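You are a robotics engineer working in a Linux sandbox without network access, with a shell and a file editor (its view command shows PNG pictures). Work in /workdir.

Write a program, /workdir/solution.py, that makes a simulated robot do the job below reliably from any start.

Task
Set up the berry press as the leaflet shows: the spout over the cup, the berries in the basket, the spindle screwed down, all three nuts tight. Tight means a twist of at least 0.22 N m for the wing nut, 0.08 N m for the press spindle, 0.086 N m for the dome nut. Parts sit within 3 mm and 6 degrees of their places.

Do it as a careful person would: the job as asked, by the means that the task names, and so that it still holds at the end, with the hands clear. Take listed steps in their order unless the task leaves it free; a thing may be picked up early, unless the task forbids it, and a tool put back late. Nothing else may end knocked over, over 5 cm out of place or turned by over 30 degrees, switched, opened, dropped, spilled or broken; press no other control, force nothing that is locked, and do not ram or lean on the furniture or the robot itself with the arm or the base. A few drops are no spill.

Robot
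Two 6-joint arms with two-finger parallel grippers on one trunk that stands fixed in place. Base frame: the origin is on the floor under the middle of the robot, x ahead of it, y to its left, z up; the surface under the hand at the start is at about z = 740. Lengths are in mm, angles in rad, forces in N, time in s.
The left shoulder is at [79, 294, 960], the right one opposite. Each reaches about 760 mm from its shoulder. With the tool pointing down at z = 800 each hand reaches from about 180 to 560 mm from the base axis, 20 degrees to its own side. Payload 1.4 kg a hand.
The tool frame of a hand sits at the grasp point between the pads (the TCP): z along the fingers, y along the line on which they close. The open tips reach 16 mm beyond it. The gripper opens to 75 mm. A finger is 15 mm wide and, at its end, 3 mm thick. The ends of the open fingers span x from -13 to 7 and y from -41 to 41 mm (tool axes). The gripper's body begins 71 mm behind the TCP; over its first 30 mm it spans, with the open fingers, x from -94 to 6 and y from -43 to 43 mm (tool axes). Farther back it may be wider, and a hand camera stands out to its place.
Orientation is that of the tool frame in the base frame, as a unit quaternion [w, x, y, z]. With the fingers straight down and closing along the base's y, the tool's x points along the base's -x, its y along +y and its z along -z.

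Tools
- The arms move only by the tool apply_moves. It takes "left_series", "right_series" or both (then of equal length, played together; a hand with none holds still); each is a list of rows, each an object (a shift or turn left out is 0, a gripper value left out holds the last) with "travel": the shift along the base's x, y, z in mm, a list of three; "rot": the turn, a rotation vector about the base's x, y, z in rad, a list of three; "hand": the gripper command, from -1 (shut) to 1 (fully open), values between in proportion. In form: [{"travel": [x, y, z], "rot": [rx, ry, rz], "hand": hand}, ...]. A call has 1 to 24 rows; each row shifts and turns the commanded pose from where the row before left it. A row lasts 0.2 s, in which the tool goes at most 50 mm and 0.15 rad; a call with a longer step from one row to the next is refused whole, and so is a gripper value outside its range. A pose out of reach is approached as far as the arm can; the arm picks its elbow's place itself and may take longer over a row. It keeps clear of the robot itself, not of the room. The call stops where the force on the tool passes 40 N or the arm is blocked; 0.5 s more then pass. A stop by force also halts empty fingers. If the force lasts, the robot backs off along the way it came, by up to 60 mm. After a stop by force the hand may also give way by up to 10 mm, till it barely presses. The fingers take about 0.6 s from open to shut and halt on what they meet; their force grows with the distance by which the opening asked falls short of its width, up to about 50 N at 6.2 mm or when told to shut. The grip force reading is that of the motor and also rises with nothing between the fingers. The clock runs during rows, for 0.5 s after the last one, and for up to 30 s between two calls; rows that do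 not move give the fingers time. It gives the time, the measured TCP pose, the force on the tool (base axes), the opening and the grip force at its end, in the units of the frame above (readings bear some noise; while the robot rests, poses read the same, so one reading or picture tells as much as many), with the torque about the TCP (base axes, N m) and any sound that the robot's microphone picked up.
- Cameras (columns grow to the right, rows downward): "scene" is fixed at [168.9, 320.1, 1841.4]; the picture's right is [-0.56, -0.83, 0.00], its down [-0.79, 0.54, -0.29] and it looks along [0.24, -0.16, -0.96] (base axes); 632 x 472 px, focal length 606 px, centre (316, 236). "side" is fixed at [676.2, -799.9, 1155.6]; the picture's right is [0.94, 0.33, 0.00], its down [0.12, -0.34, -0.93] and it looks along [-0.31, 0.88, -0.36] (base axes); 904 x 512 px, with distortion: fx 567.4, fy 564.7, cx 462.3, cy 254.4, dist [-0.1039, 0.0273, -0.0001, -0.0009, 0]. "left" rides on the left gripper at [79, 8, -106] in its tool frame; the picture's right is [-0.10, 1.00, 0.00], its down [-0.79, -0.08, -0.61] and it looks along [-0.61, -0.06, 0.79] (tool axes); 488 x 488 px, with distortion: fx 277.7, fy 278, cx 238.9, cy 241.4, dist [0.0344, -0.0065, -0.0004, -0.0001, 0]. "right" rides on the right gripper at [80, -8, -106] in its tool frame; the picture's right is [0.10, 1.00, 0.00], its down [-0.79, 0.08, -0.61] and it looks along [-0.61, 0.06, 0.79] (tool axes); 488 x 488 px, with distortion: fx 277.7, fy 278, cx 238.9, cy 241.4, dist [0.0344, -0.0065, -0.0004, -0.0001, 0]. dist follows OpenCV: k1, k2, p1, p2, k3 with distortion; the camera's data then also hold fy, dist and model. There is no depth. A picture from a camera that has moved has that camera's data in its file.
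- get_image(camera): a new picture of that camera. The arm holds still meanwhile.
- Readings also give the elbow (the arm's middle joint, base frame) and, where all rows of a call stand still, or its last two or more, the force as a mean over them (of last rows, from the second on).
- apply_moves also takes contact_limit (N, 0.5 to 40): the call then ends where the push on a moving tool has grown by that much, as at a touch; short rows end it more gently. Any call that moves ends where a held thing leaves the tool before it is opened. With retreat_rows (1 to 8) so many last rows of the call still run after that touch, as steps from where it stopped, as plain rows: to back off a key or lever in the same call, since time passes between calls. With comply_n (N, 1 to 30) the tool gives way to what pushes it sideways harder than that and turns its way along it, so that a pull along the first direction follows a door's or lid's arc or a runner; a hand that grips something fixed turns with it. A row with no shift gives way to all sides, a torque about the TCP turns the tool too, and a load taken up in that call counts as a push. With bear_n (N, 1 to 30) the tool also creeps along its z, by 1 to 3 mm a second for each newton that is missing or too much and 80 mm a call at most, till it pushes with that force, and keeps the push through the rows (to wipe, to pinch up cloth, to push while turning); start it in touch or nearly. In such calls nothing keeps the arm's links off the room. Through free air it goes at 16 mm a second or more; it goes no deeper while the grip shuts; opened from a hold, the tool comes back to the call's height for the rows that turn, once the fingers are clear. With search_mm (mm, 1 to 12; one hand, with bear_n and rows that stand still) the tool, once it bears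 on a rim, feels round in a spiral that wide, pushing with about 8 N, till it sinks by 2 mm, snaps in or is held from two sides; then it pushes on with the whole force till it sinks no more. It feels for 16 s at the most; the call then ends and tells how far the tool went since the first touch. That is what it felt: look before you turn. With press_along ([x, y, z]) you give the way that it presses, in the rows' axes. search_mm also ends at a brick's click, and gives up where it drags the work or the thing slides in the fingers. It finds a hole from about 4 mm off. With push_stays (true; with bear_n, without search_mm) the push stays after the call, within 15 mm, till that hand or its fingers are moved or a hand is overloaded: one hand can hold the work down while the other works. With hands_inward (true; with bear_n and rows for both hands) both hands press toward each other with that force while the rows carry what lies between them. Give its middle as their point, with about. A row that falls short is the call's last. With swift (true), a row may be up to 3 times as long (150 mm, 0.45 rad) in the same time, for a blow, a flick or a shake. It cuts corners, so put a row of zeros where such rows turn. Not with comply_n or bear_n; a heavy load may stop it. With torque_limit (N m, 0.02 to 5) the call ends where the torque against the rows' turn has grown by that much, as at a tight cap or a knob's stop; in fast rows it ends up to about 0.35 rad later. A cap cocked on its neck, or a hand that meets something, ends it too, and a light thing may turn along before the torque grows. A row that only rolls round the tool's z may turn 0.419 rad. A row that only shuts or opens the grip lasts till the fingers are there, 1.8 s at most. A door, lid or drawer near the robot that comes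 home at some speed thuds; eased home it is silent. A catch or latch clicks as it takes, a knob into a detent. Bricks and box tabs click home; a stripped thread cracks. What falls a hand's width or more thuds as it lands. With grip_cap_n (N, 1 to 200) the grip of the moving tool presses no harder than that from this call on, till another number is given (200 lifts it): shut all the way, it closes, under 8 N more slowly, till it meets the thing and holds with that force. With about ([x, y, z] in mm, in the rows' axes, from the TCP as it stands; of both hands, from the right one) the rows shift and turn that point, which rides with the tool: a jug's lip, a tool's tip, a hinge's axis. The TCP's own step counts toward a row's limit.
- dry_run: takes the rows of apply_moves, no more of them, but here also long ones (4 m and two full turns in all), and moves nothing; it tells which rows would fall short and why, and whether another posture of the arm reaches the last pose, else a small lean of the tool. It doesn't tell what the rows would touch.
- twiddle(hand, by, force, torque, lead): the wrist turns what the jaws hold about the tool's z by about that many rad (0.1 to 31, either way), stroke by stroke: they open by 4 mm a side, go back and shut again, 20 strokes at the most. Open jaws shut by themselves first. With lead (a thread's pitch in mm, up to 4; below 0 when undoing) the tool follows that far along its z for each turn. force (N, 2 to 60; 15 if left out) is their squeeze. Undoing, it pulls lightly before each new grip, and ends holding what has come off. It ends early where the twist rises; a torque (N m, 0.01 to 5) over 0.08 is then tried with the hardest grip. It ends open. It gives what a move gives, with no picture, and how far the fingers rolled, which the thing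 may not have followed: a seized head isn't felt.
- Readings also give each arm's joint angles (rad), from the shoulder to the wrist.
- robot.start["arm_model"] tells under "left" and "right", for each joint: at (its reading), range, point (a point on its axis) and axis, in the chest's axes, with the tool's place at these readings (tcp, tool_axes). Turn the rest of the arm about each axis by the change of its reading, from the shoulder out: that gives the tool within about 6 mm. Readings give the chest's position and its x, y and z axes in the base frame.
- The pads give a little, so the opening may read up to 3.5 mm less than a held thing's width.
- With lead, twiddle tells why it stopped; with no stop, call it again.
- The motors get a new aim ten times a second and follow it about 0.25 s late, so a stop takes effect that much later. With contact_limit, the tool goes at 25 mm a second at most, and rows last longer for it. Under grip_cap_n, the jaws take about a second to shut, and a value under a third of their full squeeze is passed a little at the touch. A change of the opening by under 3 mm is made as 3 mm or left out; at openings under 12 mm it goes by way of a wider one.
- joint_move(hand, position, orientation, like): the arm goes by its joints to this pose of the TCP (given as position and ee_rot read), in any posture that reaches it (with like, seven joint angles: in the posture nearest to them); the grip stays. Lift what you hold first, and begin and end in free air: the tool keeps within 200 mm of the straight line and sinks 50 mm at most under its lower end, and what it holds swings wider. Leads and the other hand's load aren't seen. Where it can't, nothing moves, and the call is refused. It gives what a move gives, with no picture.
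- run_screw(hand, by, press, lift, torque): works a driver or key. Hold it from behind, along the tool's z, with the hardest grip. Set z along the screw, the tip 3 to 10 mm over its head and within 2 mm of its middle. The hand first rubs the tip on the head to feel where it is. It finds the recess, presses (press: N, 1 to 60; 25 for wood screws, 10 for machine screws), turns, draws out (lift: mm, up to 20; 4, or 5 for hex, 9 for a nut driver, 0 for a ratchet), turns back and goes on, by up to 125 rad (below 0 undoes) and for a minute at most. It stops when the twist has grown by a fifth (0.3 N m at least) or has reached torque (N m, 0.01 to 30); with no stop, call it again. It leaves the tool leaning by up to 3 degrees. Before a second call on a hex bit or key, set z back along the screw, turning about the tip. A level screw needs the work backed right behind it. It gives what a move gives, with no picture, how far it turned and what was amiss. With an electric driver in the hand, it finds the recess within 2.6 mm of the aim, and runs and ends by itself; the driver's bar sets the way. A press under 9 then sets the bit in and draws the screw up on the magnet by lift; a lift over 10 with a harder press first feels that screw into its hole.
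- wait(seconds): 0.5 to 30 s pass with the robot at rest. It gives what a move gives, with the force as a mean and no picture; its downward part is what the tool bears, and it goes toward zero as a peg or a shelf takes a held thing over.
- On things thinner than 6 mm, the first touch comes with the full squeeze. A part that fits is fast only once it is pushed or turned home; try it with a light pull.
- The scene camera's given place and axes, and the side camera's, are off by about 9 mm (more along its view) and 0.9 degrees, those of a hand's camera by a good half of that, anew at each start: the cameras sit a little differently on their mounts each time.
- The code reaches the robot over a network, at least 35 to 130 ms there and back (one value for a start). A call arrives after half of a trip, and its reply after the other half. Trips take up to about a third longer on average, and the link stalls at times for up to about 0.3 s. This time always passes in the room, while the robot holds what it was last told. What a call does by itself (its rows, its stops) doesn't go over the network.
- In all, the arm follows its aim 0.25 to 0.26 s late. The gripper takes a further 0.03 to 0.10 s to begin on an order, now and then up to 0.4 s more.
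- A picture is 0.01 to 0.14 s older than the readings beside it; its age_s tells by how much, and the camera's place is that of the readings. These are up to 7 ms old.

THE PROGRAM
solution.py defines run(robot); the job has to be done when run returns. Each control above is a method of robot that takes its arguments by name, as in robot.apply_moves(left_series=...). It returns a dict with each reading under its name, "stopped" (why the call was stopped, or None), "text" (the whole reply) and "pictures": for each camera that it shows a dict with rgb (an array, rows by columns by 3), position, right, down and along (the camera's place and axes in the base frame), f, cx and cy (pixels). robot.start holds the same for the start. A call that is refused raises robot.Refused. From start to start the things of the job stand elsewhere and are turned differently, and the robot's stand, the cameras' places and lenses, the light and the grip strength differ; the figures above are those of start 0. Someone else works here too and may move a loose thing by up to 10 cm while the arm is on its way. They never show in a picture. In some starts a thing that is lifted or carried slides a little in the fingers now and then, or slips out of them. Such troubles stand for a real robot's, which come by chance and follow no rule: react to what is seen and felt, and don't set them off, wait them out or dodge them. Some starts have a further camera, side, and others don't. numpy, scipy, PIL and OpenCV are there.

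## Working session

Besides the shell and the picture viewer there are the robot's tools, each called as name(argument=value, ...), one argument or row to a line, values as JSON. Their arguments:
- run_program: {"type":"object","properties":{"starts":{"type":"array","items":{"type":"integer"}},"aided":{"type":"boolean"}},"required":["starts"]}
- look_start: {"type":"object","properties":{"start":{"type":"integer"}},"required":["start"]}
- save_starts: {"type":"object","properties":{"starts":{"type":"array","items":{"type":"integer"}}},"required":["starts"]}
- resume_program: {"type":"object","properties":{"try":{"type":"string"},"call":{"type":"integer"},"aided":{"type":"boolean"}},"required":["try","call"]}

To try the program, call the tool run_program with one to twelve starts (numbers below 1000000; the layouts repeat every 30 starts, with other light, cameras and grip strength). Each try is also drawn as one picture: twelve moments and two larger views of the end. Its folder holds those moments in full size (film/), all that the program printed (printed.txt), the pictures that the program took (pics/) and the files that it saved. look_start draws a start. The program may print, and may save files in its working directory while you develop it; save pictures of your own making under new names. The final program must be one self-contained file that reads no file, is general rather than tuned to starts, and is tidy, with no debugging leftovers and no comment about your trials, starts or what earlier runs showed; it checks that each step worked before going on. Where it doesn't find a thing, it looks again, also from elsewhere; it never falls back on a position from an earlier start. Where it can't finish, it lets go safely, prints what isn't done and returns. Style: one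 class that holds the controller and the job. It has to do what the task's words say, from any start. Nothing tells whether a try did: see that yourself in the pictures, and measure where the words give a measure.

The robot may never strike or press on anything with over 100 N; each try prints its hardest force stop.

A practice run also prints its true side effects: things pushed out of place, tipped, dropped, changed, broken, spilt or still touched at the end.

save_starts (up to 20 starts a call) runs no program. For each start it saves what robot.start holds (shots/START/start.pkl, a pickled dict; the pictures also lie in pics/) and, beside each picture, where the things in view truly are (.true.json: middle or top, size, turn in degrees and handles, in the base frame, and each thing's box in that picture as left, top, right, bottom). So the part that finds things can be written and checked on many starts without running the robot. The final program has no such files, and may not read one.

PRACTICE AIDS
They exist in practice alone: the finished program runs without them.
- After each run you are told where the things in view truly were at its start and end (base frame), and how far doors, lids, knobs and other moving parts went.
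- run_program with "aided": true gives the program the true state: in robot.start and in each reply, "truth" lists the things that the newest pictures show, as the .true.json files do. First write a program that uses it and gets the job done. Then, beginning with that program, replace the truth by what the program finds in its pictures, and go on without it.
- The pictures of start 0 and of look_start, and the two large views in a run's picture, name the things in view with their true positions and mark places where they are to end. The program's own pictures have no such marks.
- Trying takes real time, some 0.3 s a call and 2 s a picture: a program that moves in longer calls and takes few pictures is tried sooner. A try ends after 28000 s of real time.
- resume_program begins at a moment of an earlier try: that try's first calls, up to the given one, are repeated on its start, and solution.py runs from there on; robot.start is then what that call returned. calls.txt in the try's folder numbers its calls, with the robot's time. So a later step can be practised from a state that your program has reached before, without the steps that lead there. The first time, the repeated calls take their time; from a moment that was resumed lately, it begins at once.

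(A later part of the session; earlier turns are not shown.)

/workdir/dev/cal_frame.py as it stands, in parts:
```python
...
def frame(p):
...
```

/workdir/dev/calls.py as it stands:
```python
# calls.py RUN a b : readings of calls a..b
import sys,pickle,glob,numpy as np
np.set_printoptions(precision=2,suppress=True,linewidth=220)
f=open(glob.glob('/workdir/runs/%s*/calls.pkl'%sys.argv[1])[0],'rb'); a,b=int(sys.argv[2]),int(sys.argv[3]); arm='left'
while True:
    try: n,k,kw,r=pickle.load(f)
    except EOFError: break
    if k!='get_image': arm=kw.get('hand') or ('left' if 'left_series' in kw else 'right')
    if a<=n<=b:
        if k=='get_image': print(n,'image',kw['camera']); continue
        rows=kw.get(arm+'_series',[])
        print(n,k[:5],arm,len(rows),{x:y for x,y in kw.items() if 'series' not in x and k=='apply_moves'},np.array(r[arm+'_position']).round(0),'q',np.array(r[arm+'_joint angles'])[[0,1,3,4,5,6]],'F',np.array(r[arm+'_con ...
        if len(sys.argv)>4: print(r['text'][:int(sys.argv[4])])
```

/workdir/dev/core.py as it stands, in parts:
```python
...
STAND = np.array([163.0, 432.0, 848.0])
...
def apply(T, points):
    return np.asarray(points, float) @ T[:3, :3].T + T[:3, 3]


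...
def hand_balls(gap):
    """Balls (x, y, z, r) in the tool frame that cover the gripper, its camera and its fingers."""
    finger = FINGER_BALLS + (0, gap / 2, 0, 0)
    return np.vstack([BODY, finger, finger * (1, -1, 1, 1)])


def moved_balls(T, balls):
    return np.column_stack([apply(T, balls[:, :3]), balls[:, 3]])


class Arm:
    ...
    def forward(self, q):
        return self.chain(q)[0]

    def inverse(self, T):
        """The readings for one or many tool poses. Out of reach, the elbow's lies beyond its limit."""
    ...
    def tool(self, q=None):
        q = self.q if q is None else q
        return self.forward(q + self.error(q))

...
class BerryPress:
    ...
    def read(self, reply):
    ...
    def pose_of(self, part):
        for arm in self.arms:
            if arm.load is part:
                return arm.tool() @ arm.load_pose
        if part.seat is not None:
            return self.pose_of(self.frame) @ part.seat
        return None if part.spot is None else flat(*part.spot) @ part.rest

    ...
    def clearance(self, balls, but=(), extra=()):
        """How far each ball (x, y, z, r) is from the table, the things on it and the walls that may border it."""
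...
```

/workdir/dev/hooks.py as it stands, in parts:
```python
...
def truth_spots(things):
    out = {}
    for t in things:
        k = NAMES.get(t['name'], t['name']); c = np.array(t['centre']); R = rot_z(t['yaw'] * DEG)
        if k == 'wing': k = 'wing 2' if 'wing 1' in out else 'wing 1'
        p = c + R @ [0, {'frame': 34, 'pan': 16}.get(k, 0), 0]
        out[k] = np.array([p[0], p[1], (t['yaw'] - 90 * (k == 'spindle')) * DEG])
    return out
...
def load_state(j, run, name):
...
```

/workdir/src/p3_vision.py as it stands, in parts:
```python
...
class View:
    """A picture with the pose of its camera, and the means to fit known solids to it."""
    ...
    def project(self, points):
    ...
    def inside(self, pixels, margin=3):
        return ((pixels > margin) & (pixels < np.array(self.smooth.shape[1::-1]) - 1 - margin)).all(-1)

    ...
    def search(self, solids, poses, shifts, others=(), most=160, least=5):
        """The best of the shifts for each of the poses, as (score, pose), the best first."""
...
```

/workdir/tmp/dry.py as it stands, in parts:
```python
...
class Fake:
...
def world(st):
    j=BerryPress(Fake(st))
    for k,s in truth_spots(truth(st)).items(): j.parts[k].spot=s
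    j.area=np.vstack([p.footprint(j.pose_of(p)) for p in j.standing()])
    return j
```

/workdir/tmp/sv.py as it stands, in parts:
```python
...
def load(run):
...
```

```bash
cd /workdir && sed -n '/disc/,$p' runs/046_start65/out.txt | sed -n '/CHECKPOINT pan_done/,$p' | head -40 | cut -c1-200; python3 dev/calls.py 046_start65 140 156; cat dev/t_dry.py dev/t_env.py tmp/dry.py
```

```text
CHECKPOINT pan_done call 143 t 357.1
cpu 135
PLAN disc right last lean -0 -0 [0.84 1.09 0.83 1.2  1.61 1.72] 357.1
   fell short [ 3.8   1.51 61.5   0.26 -5.12 -0.53] [1.19 0.68 1.35 1.04 1.69 0.61]
   fell short [ 5.33  1.5  59.24  0.33 -6.3  -0.61] [1.19 0.68 1.37 1.02 1.71 0.62]
   fell short [ 5.53  1.39 58.82  0.24 -6.44 -0.61] [1.19 0.68 1.37 1.02 1.71 0.62]
Trouble: the right arm fell short
PLAN disc right last lean -0 -0 [0.84 1.09 0.83 1.2  1.61 1.72] 382.1
   fell short [ 4.93  3.07 61.24  0.66 -5.25 -0.3 ] [1.19 0.68 1.35 1.03 1.69 0.61]
   fell short [ 6.36  2.87 59.18  0.47 -6.38 -0.36] [1.19 0.68 1.36 1.02 1.71 0.61]
   fell short [ 6.86  2.94 58.54  0.56 -6.72 -0.46] [1.19 0.68 1.37 1.01 1.71 0.62]
Trouble: the right arm fell short
PLAN disc right last lean -0 -0 [0.84 1.09 0.83 1.2  1.61 1.72] 397.4
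   !! call 171 apply_moves stopped: stopped in row 4 (right hand): the force on the tool passed its limit at 40 N (the readings are from after the stop); the commanded pose is now the measured one
Trouble: the right arm was stopped: stopped in row 4 (right hand): the force on the tool passed its limit at 40 N (the readings are from after the stop); the commanded pose is now the measured one
PLAN disc right last lean -0 -0 [0.84 1.09 0.83 1.2  1.61 1.72] 408.4
   !! call 178 apply_moves stopped: stopped in row 4 (right hand): the force on the tool passed its limit at 40 N (the readings are from after the stop); the commanded pose is now the measured one
Trouble: the right arm was stopped: stopped in row 4 (right hand): the force on the tool passed its limit at 40 N (the readings are from after the stop); the commanded pose is now the measured one
PLAN disc right last lean -0 -0 [0.84 1.09 0.83 1.2  1.61 1.72] 417.4
   fell short [ 3.59  1.51 60.92  0.6  -5.03 -0.3 ] [1.19 0.68 1.36 1.03 1.69 0.61]
   fell short [ 4.31  1.65 60.03  0.52 -5.65 -0.4 ] [1.19 0.68 1.37 1.02 1.7  0.61]
   fell short [ 4.82  1.71 59.16  0.52 -6.12 -0.5 ] [1.19 0.68 1.37 1.02 1.71 0.62]
Trouble: the right arm fell short
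PLAN disc right last lean -0 -0 [0.84 1.09 0.83 1.2  1.61 1.72] 434.7
   fell short [ 4.41  3.1  61.61  1.16 -4.87 -0.19] [1.19 0.68 1.36 1.02 1.68 0.6 ]
   fell short [ 5.44  3.11 60.18  1.06 -5.86 -0.36] [1.19 0.68 1.37 1.01 1.7  0.61]
   fell short [ 5.65  3.39 59.93  1.   -6.12 -0.35] [1.19 0.68 1.37 1.01 1.7  0.61]
Trouble: the right arm fell short
Not done: disc, basket, berries, plate, yoke, wing 1, wing 2, spindle, handle, dome (6 tries failed).
END t 448.6 cpu 140.74760966 calls 204
140 image left
141 apply left 9 {'swift': True} [379. 118. 910.] q [0.41 0.7  1.21 1.4  1.48 0.6 ] F [-4.  2. -1.] gap 75.0 
142 joint left 0 {} [379. 118. 910.] q [0.41 0.7  1.21 1.4  1.48 0.6 ] F [-4.  1. -0.] gap 75.0 
143 image left
144 apply left 18 {'swift': True} [195. 464. 995.] q [-0.88 -0.11  1.86  1.33  1.58  0.01] F [2. 1. 2.] gap 75.0 
145 apply right 24 {'swift': True} [206.  84. 868.] q [1.18 0.69 1.33 1.07 1.66 0.6 ] F [-4.  2. 13.] gap 74.9 
146 apply right 4 {'swift': True} [209.  84. 864.] q [1.19 0.68 1.36 1.04 1.69 0.61] F [-7. -1. 20.] gap 75.0 
147 joint right 0 {} [210.  84. 866.] q [1.19 0.68 1.35 1.04 1.7  0.62] F [ 0.  1. -0.] gap 75.0 
148 apply right 6 {'swift': True} [210.  85. 862.] q [1.19 0.68 1.37 1.02 1.71 0.62] F [-7. -1. 22.] gap 75.0 
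149 joint right 0 {} [211.  84. 864.] q [1.19 0.68 1.37 1.03 1.72 0.62] F [0. 1. 1.] gap 74.9 
150 apply right 6 {'swift': True} [210.  84. 861.] q [1.19 0.68 1.37 1.02 1.71 0.62] F [-9. -3. 22.] gap 75.0 
151 joint right 0 {} [211.  84. 864.] q [1.2  0.68 1.37 1.02 1.72 0.62] F [-1.  0.  0.] gap 74.9 
152 joint left 0 {} [195. 464. 995.] q [-0.88 -0.11  1.86  1.33  1.57  0.01] F [-0. -1.  1.] gap 75.0 
153 apply left 2 {'grip_cap_n': 200} [195. 464. 995.] q [-0.88 -0.11  1.86  1.33  1.57  0.01] F [ 1. -0.  0.] gap 75.0 
154 apply left 5 {} [ 195.  464. 1024.] q [-0.88 -0.09  1.74  1.45  1.57  0.01] F [-1. -2. -2.] gap 75.0 
155 joint right 0 {} [211.  84. 864.] q [1.2  0.67 1.37 1.02 1.72 0.62] F [ 1. -0.  0.] gap 75.0 
156 apply right 2 {'grip_cap_n': 200} [211.  84. 864.] q [1.2  0.68 1.37 1.02 1.72 0.62] F [-1. -0.  0.] gap 75.0 
def run(robot):
    robot = Counting(robot); j = BerryPress(robot); e = load_state(j, '025_start3', 'wing 1_done')
    for a in j.arms: j.travel(a, j.home(a))
    rng = np.random.default_rng(0); out = []
    while len(out) < 1200:
        arm = j.arms[len(out) % 2]
        p = np.array([rng.uniform(20, 330), arm.side * rng.uniform(-330, 640), rng.uniform(745, 850)])
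        b = arm.bearing(p)
        T = pose(aim(b + rng.uniform(-2, 2), rng.uniform(-25, 48) * DEG), p)
        if arm.slack(T) < 0.05: continue
        q0 = arm.solve(j.home(arm)); top = j.raised(arm, T, 1010)
        path = [arm.forward(q) for q in [*np.linspace(q0, top, 8)[1:], *np.linspace(top, arm.inverse(T), 8)[1:]]]
        rows = [offset(b, a) for a, b in zip([arm.command] + path, path)]
        try: r = robot.dry_run(**{arm.name + '_series': [dict(travel=x[:3].tolist(), rot=x[3:].tolist()) for x in rows]})
        except robot.Refused as e: continue
        out.append((arm.name, path, r['text']))
    pickle.dump(out, open('dry.pkl', 'wb'))
def run(robot):
    robot = Counting(robot); j = BerryPress(robot); e = load_state(j, '030_start3', 'wing 2_done')
    arm = j.right; j.make_way(arm)
    for lean, x, y in ((40, 600, -400), (48, 620, -400), (55, 640, -400), (62, 660, -400), (70, 670, -400), (-20, 330, -420), (-35, 300, -420), (-45, 270, -420)):
        T = pose(aim(-0.15, lean * DEG), (x, y, 840))
        if arm.slack(T) < 0: print('no', lean); continue
        j.travel(arm, T, 40); j.resync(arm)
        b = moved_balls(T, hand_balls(40)); low = (b[:, 2] - b[:, 3]); k = low.argmin()
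        for extra in (0, 10, 20, 30):
            j.follow(arm, j.straight(arm, arm.tool(), shifted(T, (740 - low.min() - extra) * UP), 5))
            b = moved_balls(arm.tool(), hand_balls(40)); h = b[:, 2] - b[:, 3] - 740
            print(lean, extra, 'body %.1f' % h[:len(BODY)].min(), BODY[h[:len(BODY)].argmin()], 'fingers %.1f' % h[len(BODY):].min(), show(offset(arm.tool(), T))[3:], j.force(arm), j.reply['right_moment'])
        j.slide(arm, T)
import sys,pickle,time; sys.path.insert(0,'/workdir/dev'); sys.path.insert(0,'/workdir/tmp')
import os; os.makedirs('/workdir/tmp/w',exist_ok=True); os.chdir('/workdir/tmp/w')
out=sys.stdout
exec(open('/workdir/dev/core.py').read()); exec(open('/workdir/dev/hooks.py').read()); sys.stdout=out
from lay import truth
class Fake:
    def __init__(s,st): s.start=pickle.load(open('/workdir/shots/%d/start.pkl'%st,'rb')); s.n=0; s.t=0
def world(st):
    j=BerryPress(Fake(st))
    for k,s in truth_spots(truth(st)).items(): j.parts[k].spot=s
    j.area=np.vstack([p.footprint(j.pose_of(p)) for p in j.standing()])
    return j
```

```bash
cd /workdir && ls runs/046_start65 runs/046_start65/film; ls runs/*/dry.pkl; python3 -c "
import cv2,glob
a=cv2.imread('start0/pics/000_side.png'); b=cv2.imread('start0/pics/000_scene.png')
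import numpy as np
a=cv2.resize(a,None,fx=1.5,fy=1.5); b=cv2.resize(b,None,fx=1356/632,fy=1356/632)
cv2.imwrite('tmp/a.jpg',np.vstack([a,b[:,:1356]]))"
```

```text
runs/046_start65:
calls.pkl
calls.txt
ck
film
film.png
fits
out.txt
ov
pics
printed.txt
solution.py

runs/046_start65/film:
00_0s.png
01_39s.png
02_61s.png
03_95s.png
04_129s.png
05_162s.png
06_198s.png
07_233s.png
08_277s.png
09_328s.png
10_388s.png
11_449s.png
runs/027_start3/dry.pkl
```

View /workdir/tmp/a.jpg

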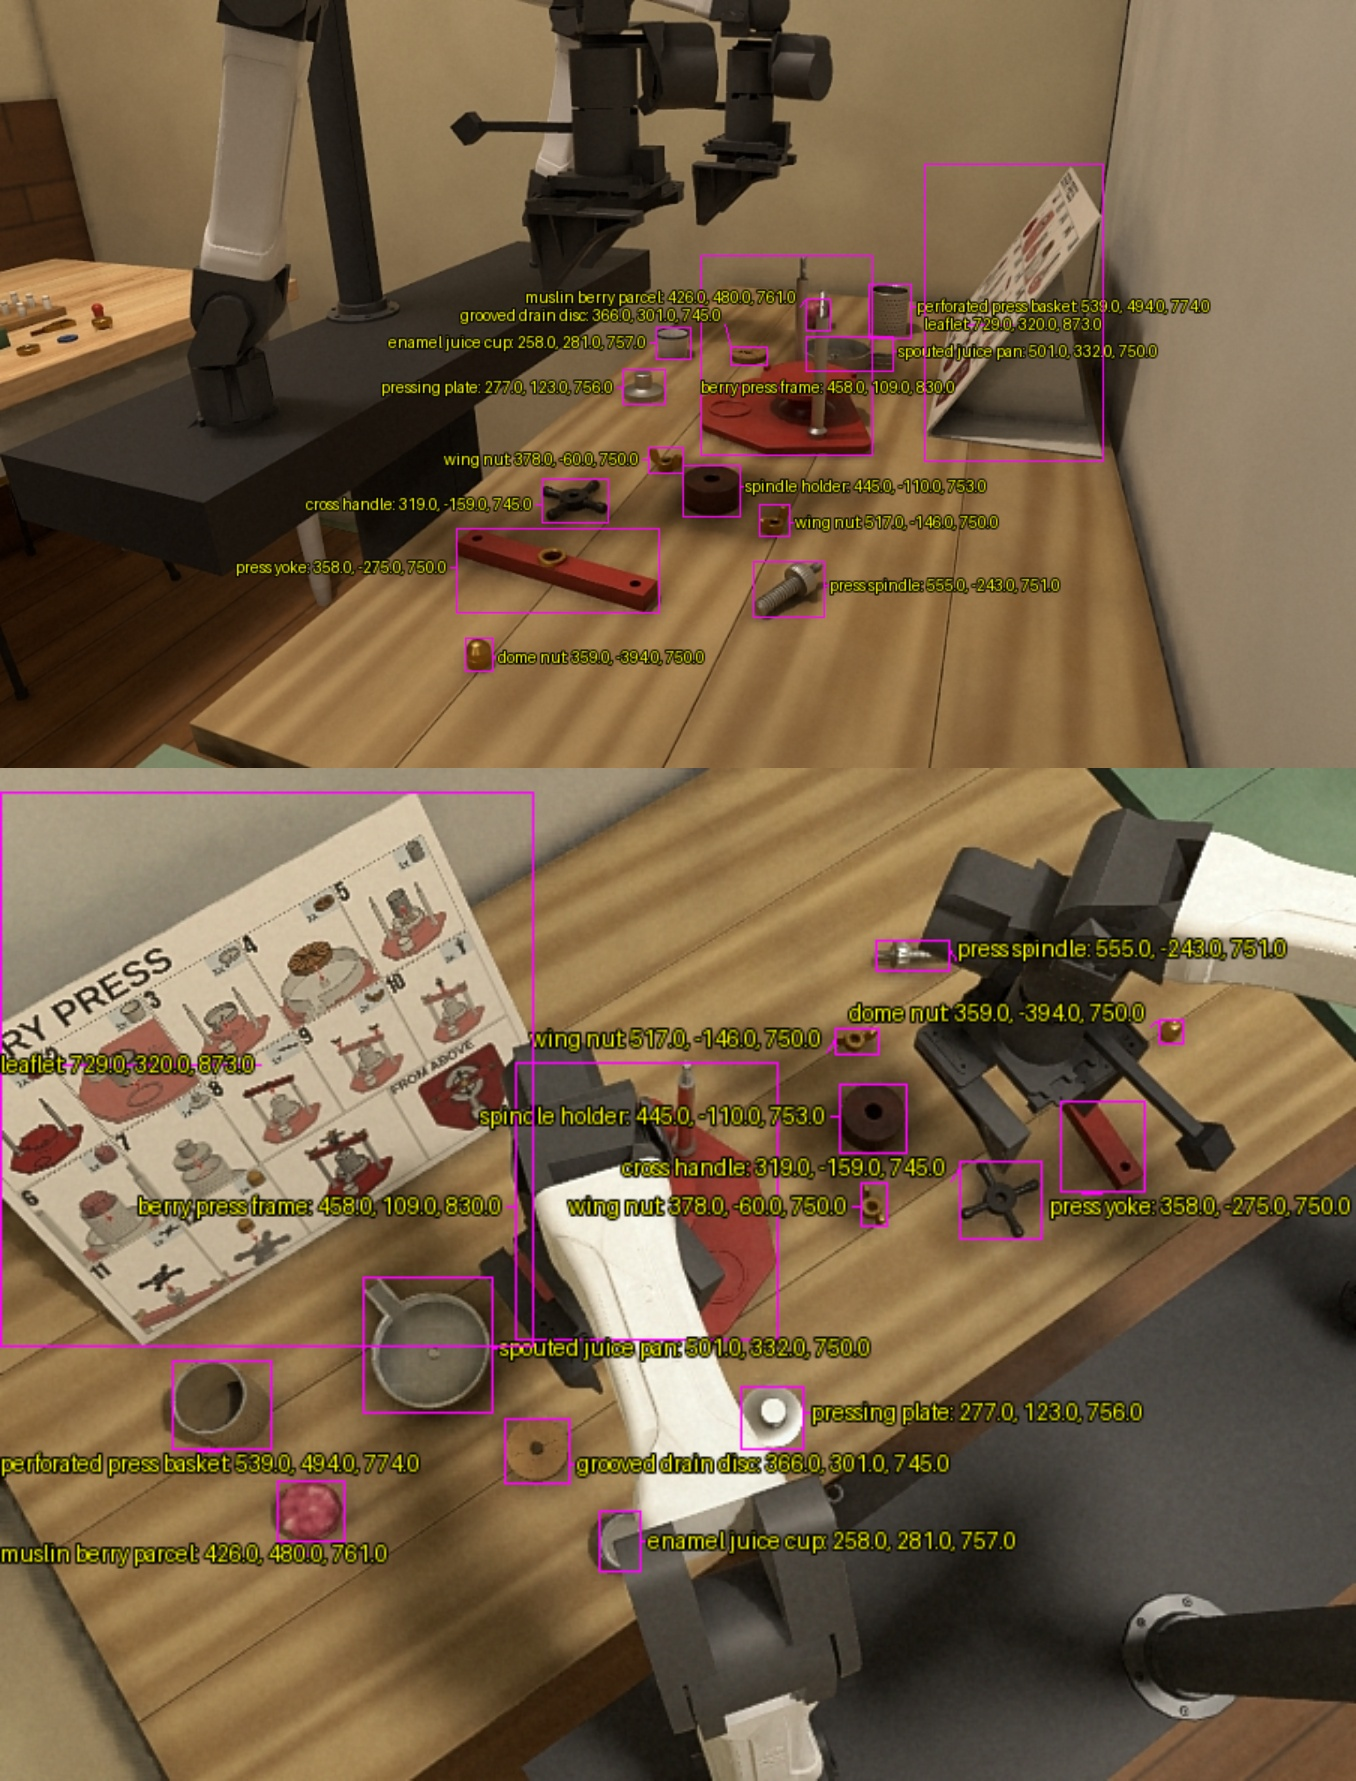

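```bash
cd /workdir && python3 -c "
import cv2,numpy as np
ims=[cv2.imread('runs/046_start65/film/'+f) for f in ('10_388s.png','11_449s.png')]
print([i.shape for i in ims])
cv2.imwrite('tmp/a.jpg',np.vstack([cv2.resize(i,None,fx=1.4,fy=1.4) for i in ims]))"; python3 dev/calls.py 046_start65 170 172 1500
```

```text
[(400, 640, 3), (400, 640, 3)]
170 apply left 6 {'swift': True} [195. 464. 995.] q [-0.88 -0.12  1.87  1.33  1.58  0.01] F [1. 2. 1.] gap 75.0 
time_s: 400.0
left_position: [195.4, 463.6, 995.2]
left_ee_rot: [0.028, -0.432, 0.901, 0.015]
left_contact_force: [0.8, 1.8, 1.3]
left_moment: [-0.03, -0.01, 0.0]
left_finger_gap: 75.0
left_grasp_force: 0.0
left_joint angles: [-0.88, -0.119, 0.0, 1.868, 1.328, 1.576, 0.014]
left_elbow: [53.1, 290.9, 1222.1]
right_position: [212.0, 84.9, 892.1]
right_ee_rot: [0.085, -0.282, 0.956, -0.016]
right_contact_force: [0.5, -0.1, -1.9]
right_moment: [0.04, -0.02, 0.01]
right_finger_gap: 75.0
right_grasp_force: 0.1
right_joint angles: [1.196, 0.654, 0.0, 1.288, 1.121, 1.724, 0.616]
right_elbow: [125.9, -132.0, 1168.9]
left joints allow a turn about the tool's z of: [2.269, -2.094]
chest position: [0.2, -0.0, 959.9]
chest axes: [[1.0, 0.0, 0.0], [0.0, 1.0, 0.0], [0.0, 0.0, 1.0]]
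171 apply right 7 {'swift': True} [206.  84. 874.] q [1.17 0.7  1.29 1.12 1.63 0.59] F [0. 0. 1.] gap 75.0 stopped in row 4 (right hand): the force on the tool passed 
time_s: 401.6
left_position: [195.2, 463.6, 995.2]
left_ee_rot: [0.028, -0.432, 0.901, 0.015]
left_contact_force: [0.2, -0.4, 0.2]
left_moment: [0.03, 0.02, 0.05]
left_finger_gap: 75.0
left_grasp_force: 0.1
left_joint angles: [-0.88, -0.117, 0.0, 1.868, 1.328, 1.574, 0.014]
left_elbow: [53.1, 290.9, 1222.1]
right_position: [205.8, 84.0, 873.5]
right_ee_rot: [0.033, -0.288, 0.957, -0.006]
right_contact_force: [0.1, 0.1, 0.8]
right_moment: [-0.01, 0.0, -0.03]
right_finger_gap: 75.0
right_grasp_force: 0.0
right_joint angles: [1.173, 0.705, 0.0, 1.286, 1.119, 1.628, 0.586]
right_elbow: [133.9, -124.0, 1161.0]
right joints allow a turn about the tool's z of: [1.396, -2.793]
chest position: [0.2, -0.0, 959.9]
chest axes: [[1.0, 0.0, 0.0], [0.0, 1.0, 0.0], [0.0, 0.0, 1.0]]
stops so far: 1, the hardest at 40 N
stopped in row 4 (right hand): the force on the tool passed its limit at 40 N (the readings are from after the stop); the commanded pose is now the measured one
172 joint left 0 {} [195. 464. 995.] q [-0.88 -0.12  1.87  1.33  1.57  0.01] F [-0.  0. -0.] gap 75.0 
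time_s: 402.4
left_position: [195.2, 463.6, 995.2]
left_ee_rot: [0.028, -0.432, 0.901, 0.015]
left_contact_force: [-0.4, 0.0, -0.3]
left_moment: [0.01, -0.04, 0.0]
left_finger_gap: 75.0
left_grasp_force: 0.1
left_joint angles: [-0.88, -0.117, 0.0, 1.868, 1.328, 1.574, 0.014]
left_elbow: [53.1, 290.9, 1222.1]
right_position: [205.6, 84.1, 873.4]
right_ee_rot: [0.033, -0.288, 0.957, -0.006]
right_contact_force: [-0.1, 0.1, -0.2]
right_moment: [-0.07, -0.05, -0.01]
right_finger_gap: 75.0
right_grasp_force: 0.0
right_joint angles: [1.173, 0.705, 0.0, 1.286, 1.119, 1.628, 0.586]
right_elbow: [133.9, -124.0, 1161.0]
chest position: [0.2, -0.0, 959.9]
chest axes: [[1.0, 0.0, 0.0], [0.0, 1.0, 0.0], [0.0, 0.0, 1.0]]
stops so far: 1, the hardest at 40 N
```

View /workdir/tmp/a.jpg

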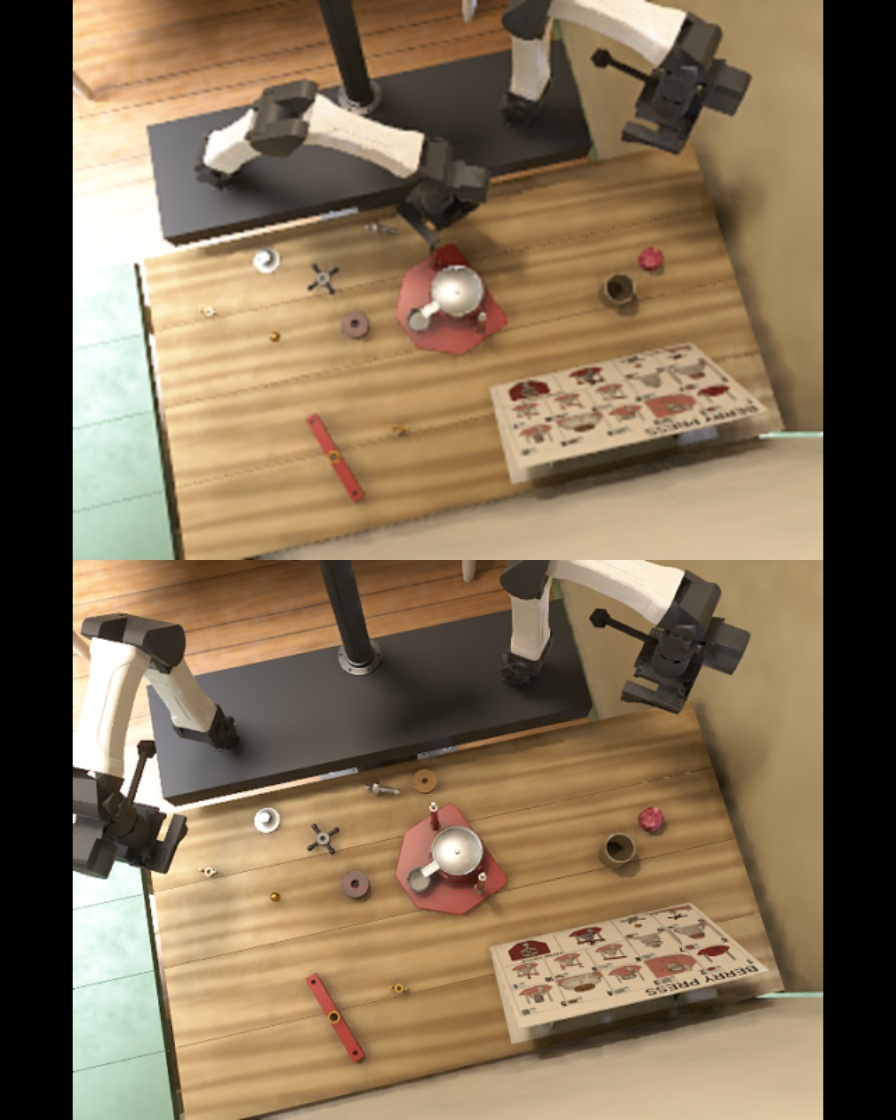

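```bash
cd /workdir && cat > tmp/t31.py <<'E'
exec(open('/workdir/tmp/dry.py').read())
import re
j=world(5); load_state(j,'046_start65','pan_done'); print(j.frame.spot, j.parts['disc'].spot)
f=open('/workdir/runs/046_start65/calls.pkl','rb'); R={}
while True:
    try: n,k,kw,r=pickle.load(f)
    except EOFError: break
    R[n]=r
print([ (t['name'],t['centre'],t['yaw']) for t in R[143]['truth'] if 'frame' in t['name']], truth_spots(R[143]['truth'])['frame'])
a=j.right
for n in (145,146,148,171):
    j.read(R[n]); T=a.tool(); b=moved_balls(T,hand_balls(75)); g=j.clearance(b); k=g.argmin()
    print(n,T[:3,3],g[k],hand_balls(75)[k], 'post tops in tool',[apply(inv(T)@j.pose_of(j.frame),(x,0,180.6)) for x in(-80,80)])
D=pickle.load(open('/workdir/runs/027_start3/dry.pkl','rb')); rows=[]
for name,path,text in D:
    arm=j.left if name=='left' else j.right
    m=re.search(r'row (\d+)[^\n]*would meet the robot',text)
    if 'short' in text and not m: continue
    def gap(T):
        b=np.vstack([moved_balls(T,hand_balls(75))]); beyond=np.abs(b[:,:3])-STAND
        g=norm(np.maximum(beyond,0),axis=1)+np.minimum(beyond.max(1),0)-b[:,3]; return g.min(),g.argmin()
    g,k=min(gap(T) for T in path)
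    rows.append((g,bool(m),k,abs(arm.inverse(path[-1])[0])))
rows=np.array(rows); rows=rows[rows[:,3]<1.4]
for lo in range(-20,50,4):
    s=(rows[:,0]>=lo)&(rows[:,0]<lo+4); print(lo,s.sum(),rows[s,1].sum(), [tuple(hand_balls(75)[int(k)].round().tolist()) for k in rows[s&(rows[:,1]>0),2]][:5] if lo>=0 else '')
print(D[0][2])
E
python3 tmp/t31.py
```

```text
[383.38 101.31   0.37] [206.62  77.34  -0.  ]
[('berry press frame', [396.0, 73.0, 830.0], 22.0)] [383.26 104.52   0.38]
145 [207.71  78.09 866.71] 17.175924956740225 [-56.07 -50.2  -60.    13.  ] post tops in tool [array([-87.49, -55.91, -48.64]), array([-245.55,  -79.41,  -40.65])]
146 [209.97  78.58 861.8 ] 16.63568078161636 [-56.07 -50.2  -60.    13.  ] post tops in tool [array([-87.34, -56.12, -49.77]), array([-245.11,  -79.04,  -36.21])]
148 [211.49  78.57 859.54] 16.365129332505543 [-56.07 -50.2  -60.    13.  ] post tops in tool [array([-87.23, -55.8 , -50.05]), array([-244.75,  -78.33,  -33.38])]
171 [207.    78.46 872.01] 16.695273899514117 [-56.07 -50.2  -60.    13.  ] post tops in tool [array([-85.77, -56.8 , -46.56]), array([-243.76,  -81.88,  -43.64])]
-20 37 37.0 
-16 25 25.0 
-12 21 19.0 
-8 28 19.0 
-4 26 15.0 
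0 18 5.0 [(87.0, 12.0, -114.0, 10.0), (87.0, 12.0, -114.0, 10.0), (87.0, -12.0, -114.0, 10.0), (-0.0, -45.0, -28.0, 8.0), (87.0, -12.0, -114.0, 10.0)]
4 24 3.0 [(5.0, -40.0, 13.0, 2.0), (87.0, -12.0, -114.0, 10.0), (-33.0, 45.0, -28.0, 8.0)]
8 20 0.0 []
12 15 1.0 [(-6.0, 50.0, -60.0, 13.0)]
16 28 1.0 [(-56.0, 50.0, -60.0, 13.0)]
20 25 0.0 []
24 17 0.0 []
28 22 0.0 []
32 12 0.0 []
36 22 0.0 []
40 26 0.0 []
44 17 0.0 []
48 23 0.0 []
every row is in reach
```

```bash
cd /workdir && cat > tmp/t32.py <<'E'
exec(open('/workdir/tmp/dry.py').read())
ims=[]
for st in range(30):
    s=pickle.load(open('/workdir/shots/%d/start.pkl'%st,'rb'))
    if 'side' not in s['pictures']: continue
    j=BerryPress(Fake(st)); v=View(s['pictures']['side'])
    for a in j.arms:
        T=a.forward(a.q); c=v.project(apply(T,(-30,0,-70))); d=norm(T[:3,3]-v.T[:3,3])
        if not v.inside(c,60): continue
        print(st,a.name,c,d,(inv(T)@v.T)[:3,3])
        h=130*v.focal[0]/d; sc=240/h
        M=np.array([[sc,0,240-c[0]*sc],[0,sc,240-c[1]*sc]])
        im=cv2.warpAffine(v.rgb[:,:,::-1],M,(480,480),flags=cv2.INTER_CUBIC); im=np.uint8(255*(im/255.)**0.55); im=np.ascontiguousarray(im)
        for b in moved_balls(T,hand_balls(75)):
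            p=v.project(b[:3])*sc+M[:,2]; cv2.circle(im,tuple(int(x) for x in p),int(b[3]*v.focal[0]/norm(b[:3]-v.T[:3,3])*sc),(0,255,0),1)
        cv2.putText(im,'%d'%st,(5,20),0,.7,(255,255,255),2); ims.append((d,im))
ims=[i for d,i in sorted(ims,key=lambda x:x[0])][:9]
cv2.imwrite('/workdir/tmp/a.jpg',np.vstack([np.hstack(ims[i:i+3]) for i in (0,3,6)]))
E
python3 tmp/t32.py
```

```text
0 left [484.93 103.54] 1070.6174340071248 [ -339.36 -1001.08  -169.97]
0 right [391.49 128.25] 792.827307804165 [-362.02 -679.9  -187.74]
1 left [461.91 102.04] 1196.0448528378859 [ -480.27 -1070.74  -231.06]
2 left [455.47 123.66] 1402.4287005049491 [   47.11 -1397.27  -110.53]
2 right [489.45 154.27] 1121.544827458983 [   96.42 -1103.66  -174.64]
3 left [525.36 107.67] 1310.7758809193888 [ -426.98 -1233.49  -119.64]
3 right [364.09 118.66] 722.0170773603627 [-417.14 -580.33 -102.57]
4 left [372.61  92.06] 1080.7193252644277 [  273.54 -1043.54   -64.45]
4 right [446.63 117.83] 779.0547670093546 [ 278.15 -721.29  -96.43]
5 left [355.51  81.19] 1286.276521592461 [  282.14 -1249.81  -113.49]
5 right [543.94  91.44] 722.0187462940283 [ 337.75 -630.03 -101.48]
6 left [395.97 140.68] 1391.5006611568679 [  481.6  -1213.6   -481.16]
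6 right [539.84 221.56] 890.9095576993212 [ 447.92 -640.65 -427.39]
7 left [380.84 108.69] 1050.076963845984 [  240.29 -1002.97  -197.4 ]
7 right [394.77 109.68] 822.5347348288703 [ 206.17 -775.68 -179.94]
8 left [309.8  142.42] 1657.6218869211398 [  241.87 -1630.06  -179.17]
8 right [400.51 162.76] 1017.444475143484 [ 268.96 -966.02 -172.21]
9 left [340.58 108.29] 1011.8217679018376 [ 335.72 -949.14 -101.03]
9 right [434.4  133.18] 767.1157279055097 [ 351.16 -669.9  -128.01]
10 left [372.29 110.95] 983.0294146158598 [  88.77 -972.88 -109.45]
10 right [408.62  90.18] 655.2861207136925 [  92.55 -643.15  -84.8 ]
11 left [481.9  309.85] 1179.445123776431 [  217.84   124.16 -1152.48]
11 right [654.86 252.47] 1261.3681817772322 [  220.57   471.85 -1148.81]
12 left [340.06 107.38] 965.3880566901581 [ 384.54 -879.61 -101.91]
12 right [481.56 116.02] 684.9411507567639 [ 395.57 -548.45 -108.97]
13 left [238.11 106.91] 1279.774519202504 [  238.93 -1252.63  -107.98]
13 right [398.47  84.55] 678.8578422615444 [ 267.37 -619.92  -71.13]
14 left [358.29  77.92] 1398.0803803787535 [ -329.36 -1327.18  -291.12]
14 right [148.51 243.17] 565.8954850500223 [-298.23 -407.87 -254.83]
15 left [510.43  98.07] 1048.480395620252 [-418.3  -933.83 -228.67]
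15 right [410.18 129.9 ] 799.7536370658154 [-435.06 -625.46 -243.17]
16 left [351.8  157.28] 1756.1197937498455 [   84.29 -1747.08  -156.74]
16 right [349.77 165.29] 839.2528224557843 [  14.45 -832.28 -107.02]
17 left [361.14 119.18] 1728.5461694730632 [  319.02 -1664.36  -340.59]
17 right [443.95 153.02] 1099.3450095397714 [  318.86 -1009.68  -295.7 ]
18 left [356.92 157.56] 1423.3450776252398 [  411.19 -1354.2   -151.54]
18 right [362.73 144.24] 1116.5934040643442 [  331.26 -1060.18  -114.28]
19 left [429.91 253.67] 1256.4719017948626 [  318.96   -30.84 -1214.92]
19 right [583.05 238.77] 1281.4747324859743 [  316.5    264.12 -1213.36]
20 left [323.95  77.29] 1309.3507513267787 [  317.05 -1242.15  -266.37]
20 right [521.35 139.72] 666.5342676862158 [ 328.78 -529.18 -236.95]
21 left [225.73  93.51] 1291.0105111888129 [  243.61 -1254.13  -185.82]
21 right [385.18 123.06] 767.455308145041 [ 302.01 -683.76 -173.94]
22 left [344.91 166.32] 1313.4270668750512 [  409.74 -1238.09  -156.04]
22 right [445.2  176.89] 774.2800397788905 [ 342.03 -683.61 -123.33]
23 left [355.24 109.  ] 1054.5851885931263 [ -204.87 -1017.51  -186.66]
23 right [182.6  210.82] 523.3882497725756 [-238.36 -425.13 -190.74]
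24 left [358.8  270.01] 1371.6598776664719 [  422.19  -404.82 -1240.7 ]
24 right [466.24 351.44] 1295.8820972603949 [  321.72  -124.33 -1249.14]
25 left [428.15 114.4 ] 915.3646759625368 [ 197.26 -864.94 -225.5 ]
25 right [506.24 154.19] 673.483734027779 [ 217.68 -594.35 -230.1 ]
26 left [331.05  95.22] 999.3016961858916 [ 360.01 -922.41 -134.7 ]
26 right [392.92 156.18] 737.1777872399574 [ 315.73 -639.13 -187.76]
27 left [513.89 132.64] 1373.9589404345386 [ -311.87 -1296.2   -332.22]
27 right [438.24 160.16] 1139.3223380589006 [ -377.56 -1023.04  -329.98]
28 right [443.41 113.76] 793.887882512386 [-148.48 -753.31 -201.83]
29 left [311.14  88.36] 1313.162903070293 [   77.82 -1287.96  -243.91]
29 right [399.89 153.48] 684.9932700399326 [ 116.87 -634.29 -230.71]
```

View /workdir/tmp/a.jpg

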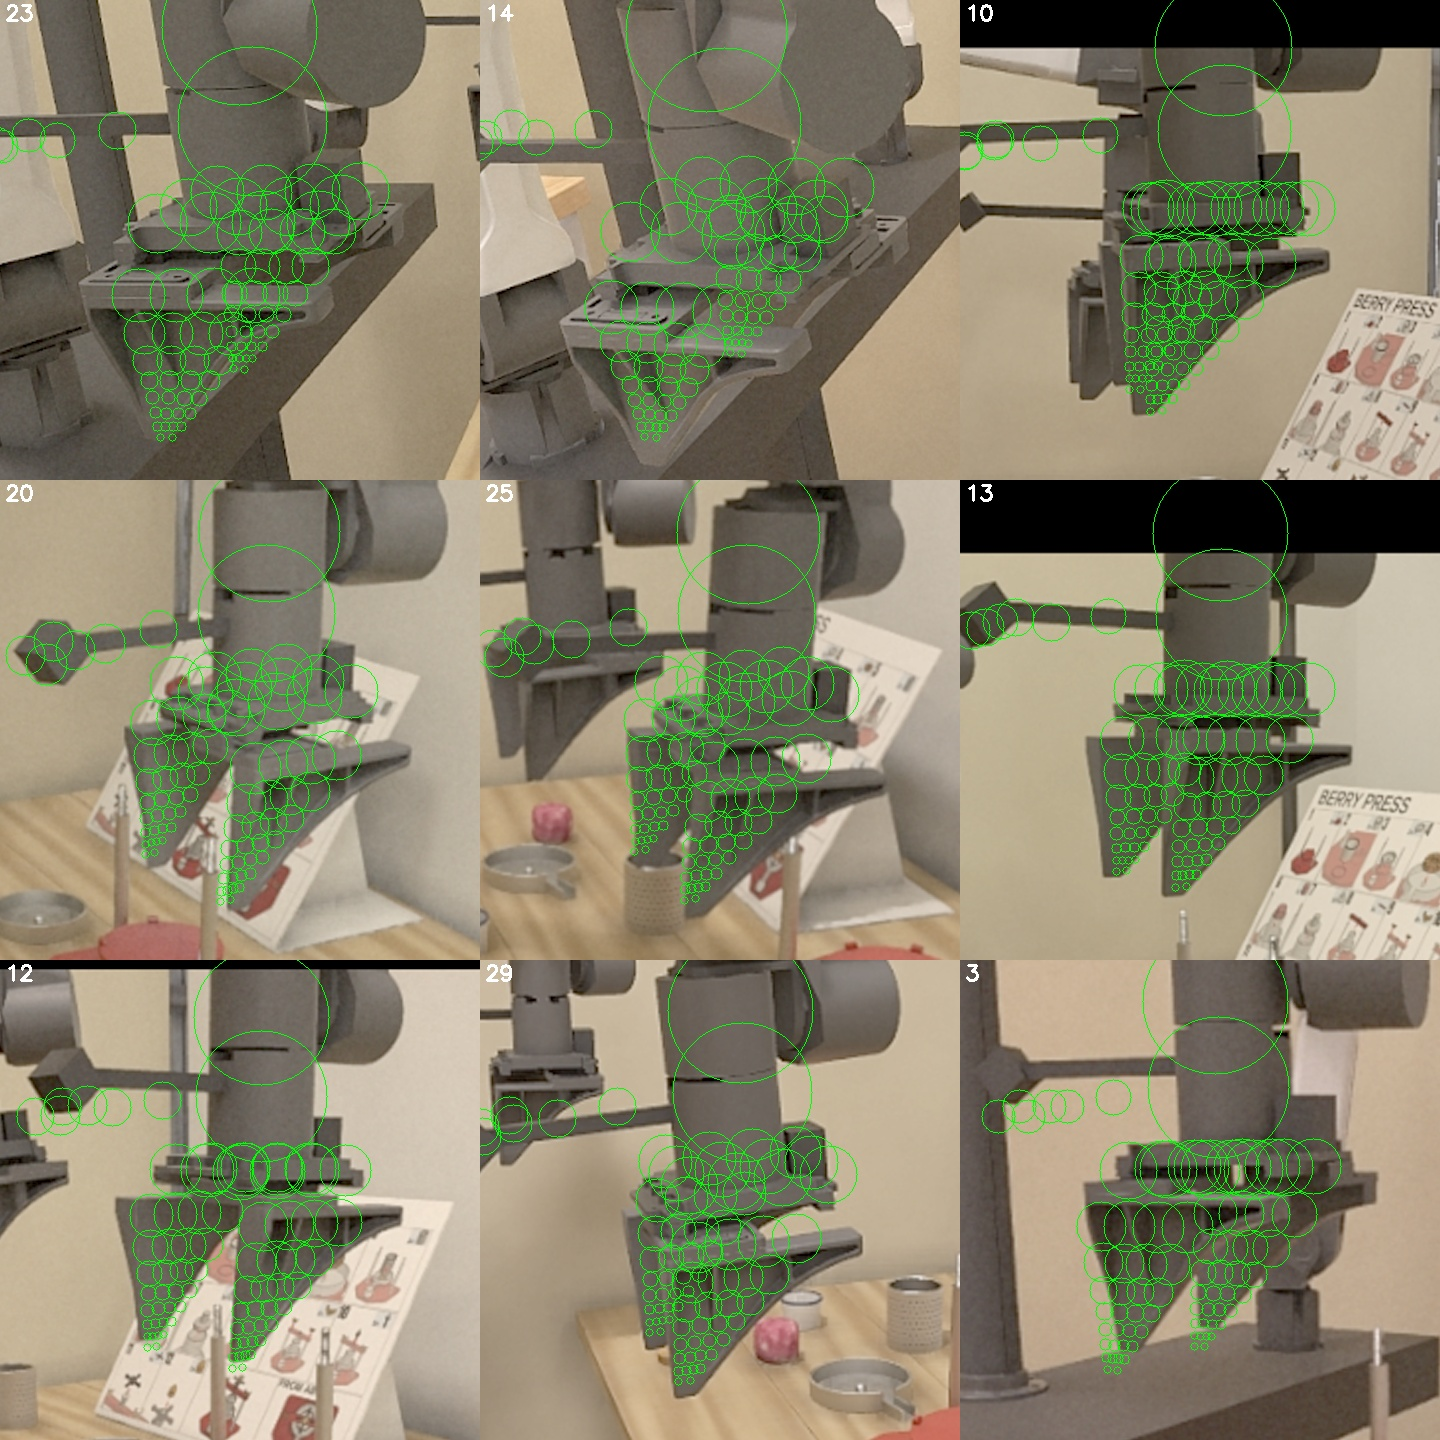

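```bash
cd /workdir && cp -r src tmp/src_ctx8 && python3 - <<'E'
import pickle
s=pickle.load(open('shots/0/start.pkl','rb'))
for jn in s['arm_model']['left']['joints'] if 'joints' in s['arm_model']['left'] else s['arm_model']['left'].items(): print(jn)
E
python3 dev/calls.py 046_start30 677 685; cat tmp/t22.py
```

```text
('at', [0.29496, 0.24784, 0.0, 1.56975, 1.31615, 1.56277, 0.29391])
('range', [[-2.58309, 3.01942], [-1.53589, 2.05949], [0.0, 0.0], [0.03491, 3.05433], [-1.53589, 1.53589], [0.03491, 3.10669], [-2.05949, 2.05949]])
('point', [[60.0, 300.0, -40.9], [79.1, 294.2, 0.0], [79.1, 294.2, 0.0], [141.1, 275.3, 255.9], [382.4, 202.0, 254.3], [420.8, 190.4, 180.6], [383.2, 201.5, 145.0]])
('axis', [[0.0, 0.0, -1.0], [0.2908, 0.9568, 0.0], [0.0, 0.0, 0.0], [0.2908, 0.9568, 0.0], [0.2908, 0.9568, 0.0], [0.9568, -0.2907, 0.0079], [-0.0052, 0.0101, 0.9999]])
('slides', [False, False, False, False, False, False, False])
('tcp', [339.9, 200.2, 13.7])
('tool_axes', [[-1.0, 0.001, -0.0052], [0.0011, 1.0, -0.01], [0.0052, -0.0101, -0.9999]])
677 image right
678 apply right 24 {} [403. 214. 947.] q [ 1.26  1.36  0.89 -1.44  2.87 -0.75] F [13. 21.  2.] gap 24.8 
679 apply right 18 {} [406. 203. 950.] q [ 1.25  1.45  0.73 -1.51  2.88 -1.01] F [13.  5.  0.] gap 25.9 
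680 apply right 4 {} [407. 204. 948.] q [ 1.25  1.49  0.65 -1.49  2.88 -1.04] F [16.  4.  5.] gap 25.9 
681 apply right 3 {'grip_cap_n': 200} [407. 205. 948.] q [ 1.25  1.48  0.68 -1.49  2.87 -1.04] F [13. 17.  3.] gap 25.9 
682 apply right 5 {} [411. 188. 953.] q [ 1.24  1.48  0.64 -1.49  2.94 -1.19] F [15.  3. -2.] gap 26.4 
683 apply right 24 {'swift': True} [407. 188. 953.] q [ 1.24  1.42  0.74 -1.47  2.95 -1.17] F [10. 18. -1.] gap 26.7 
684 apply right 13 {'swift': True} [403. 184. 950.] q [ 1.25  1.33  0.91 -1.4   2.96 -1.11] F [ 9. 17.  1.] gap 26.5 
685 joint right 0 {} [404. 183. 945.] q [ 1.24  1.35  0.89 -1.43  2.95 -1.13] F [ 0.  8. -0.] gap 26.4 
exec(open('/workdir/tmp/t20.py').read())
R=fitviews('pan'); V=[]; seen={}
for r in R:
    v=view_of(r); p=apply(r['T'],[(0,-66,8),(0,-80,12)])
    if not v.inside(v.project(p),15).all() or v.behind(v.blockers,p).any(): continue
    seen[r['run']]=seen.get(r['run'],0)+1
    if seen[r['run']]<=5 and v.grain(p[0])<0.9:
        v.others=[(SOLIDS[k.split()[0]],T) for k,T in r['others'].items() if T is not None and k.split()[0] in('disc','basket') and norm(T[:3,3]-r['T'][:3,3])<60]
        V.append((v,r['T']))
print(len(V))
bowl=SOLIDS['pan'][:1]
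def spout(w,t,z0,z1,z2,y1,s):
    T=pose(rot_x(s),(0,-50,0))
    return [prism(box(-w,w,y1+50,0),z0,z1,(0.5,0.3,0),T,step=1.5)]+[prism(box(a,a+t,y1+50,0),z1,z2,(0,1,0.5),T,step=1.5) for a in(-w,w-t)]
cov=np.diag([2,2,2,.02,.02,.05])**2
def score(x,upd=False):
    S=bowl+spout(*x); tot=0
    for i,(v,T) in enumerate(V):
        if upd:
            f=v.search(S[1:],[T@pose(rot_z(a)) for a in np.arange(-.2,.2,.01)],np.zeros((1,3)),v.others+[(bowl,T)],least=20)
            T=v.fit(S,f[0][1],T,cov,v.others)[0]; V[i]=v,T
        pts,px,n,w=v.samples(S[1:],T,v.others+[(bowl,T)])
        d,c=v.nearest_edges(px,n,1.2); g=v.grain(T[:3,3])
        tot+=(w*c*np.exp(-.5*(d/.7)**2)).sum()/w.sum()
    return tot/len(V)
for x0 in ([10,3,2,4,14,-82,0],[9.5,2.5,1.5,4,13,-82,0],[9,2.5,2,4.2,14,-81.5,0]):
  x=np.array(x0,float); st=np.array([.3,.2,.4,.4,.4,.4,.015])
  for it in range(5):
    best=score(x,True)
    for k in range(7):
        for m in(-3,-1,1,3,-.4,.4):
            y=x.copy(); y[k]+=m*st[k]; s=score(y)
            if s>best: best,xb=s,y; x=y
    print(it,x,best,flush=True)
ims=[]
for v,T in V[::max(1,len(V)//12)][:12]:
    S=bowl+spout(*x); c=v.project(apply(T,(0,-66,8))); g=v.grain(apply(T,(0,-66,8))); n=int(55/g); sc=330/n
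    im=cv2.resize(cv2.getRectSubPix(v.rgb[:,:,::-1].copy(),(n,n),tuple(map(float,c))),(330,330),interpolation=cv2.INTER_CUBIC)
    for p in v.samples(S,T,v.others)[1]:
        q=(p-c)*sc+164.5; cv2.circle(im,(int(q[0]),int(q[1])),1,(0,255,0),-1)
    ims.append(im)
cv2.imwrite('/workdir/tmp/a.jpg',np.vstack([np.hstack(ims[i:i+4]) for i in range(0,len(ims)//4*4,4)]))
```

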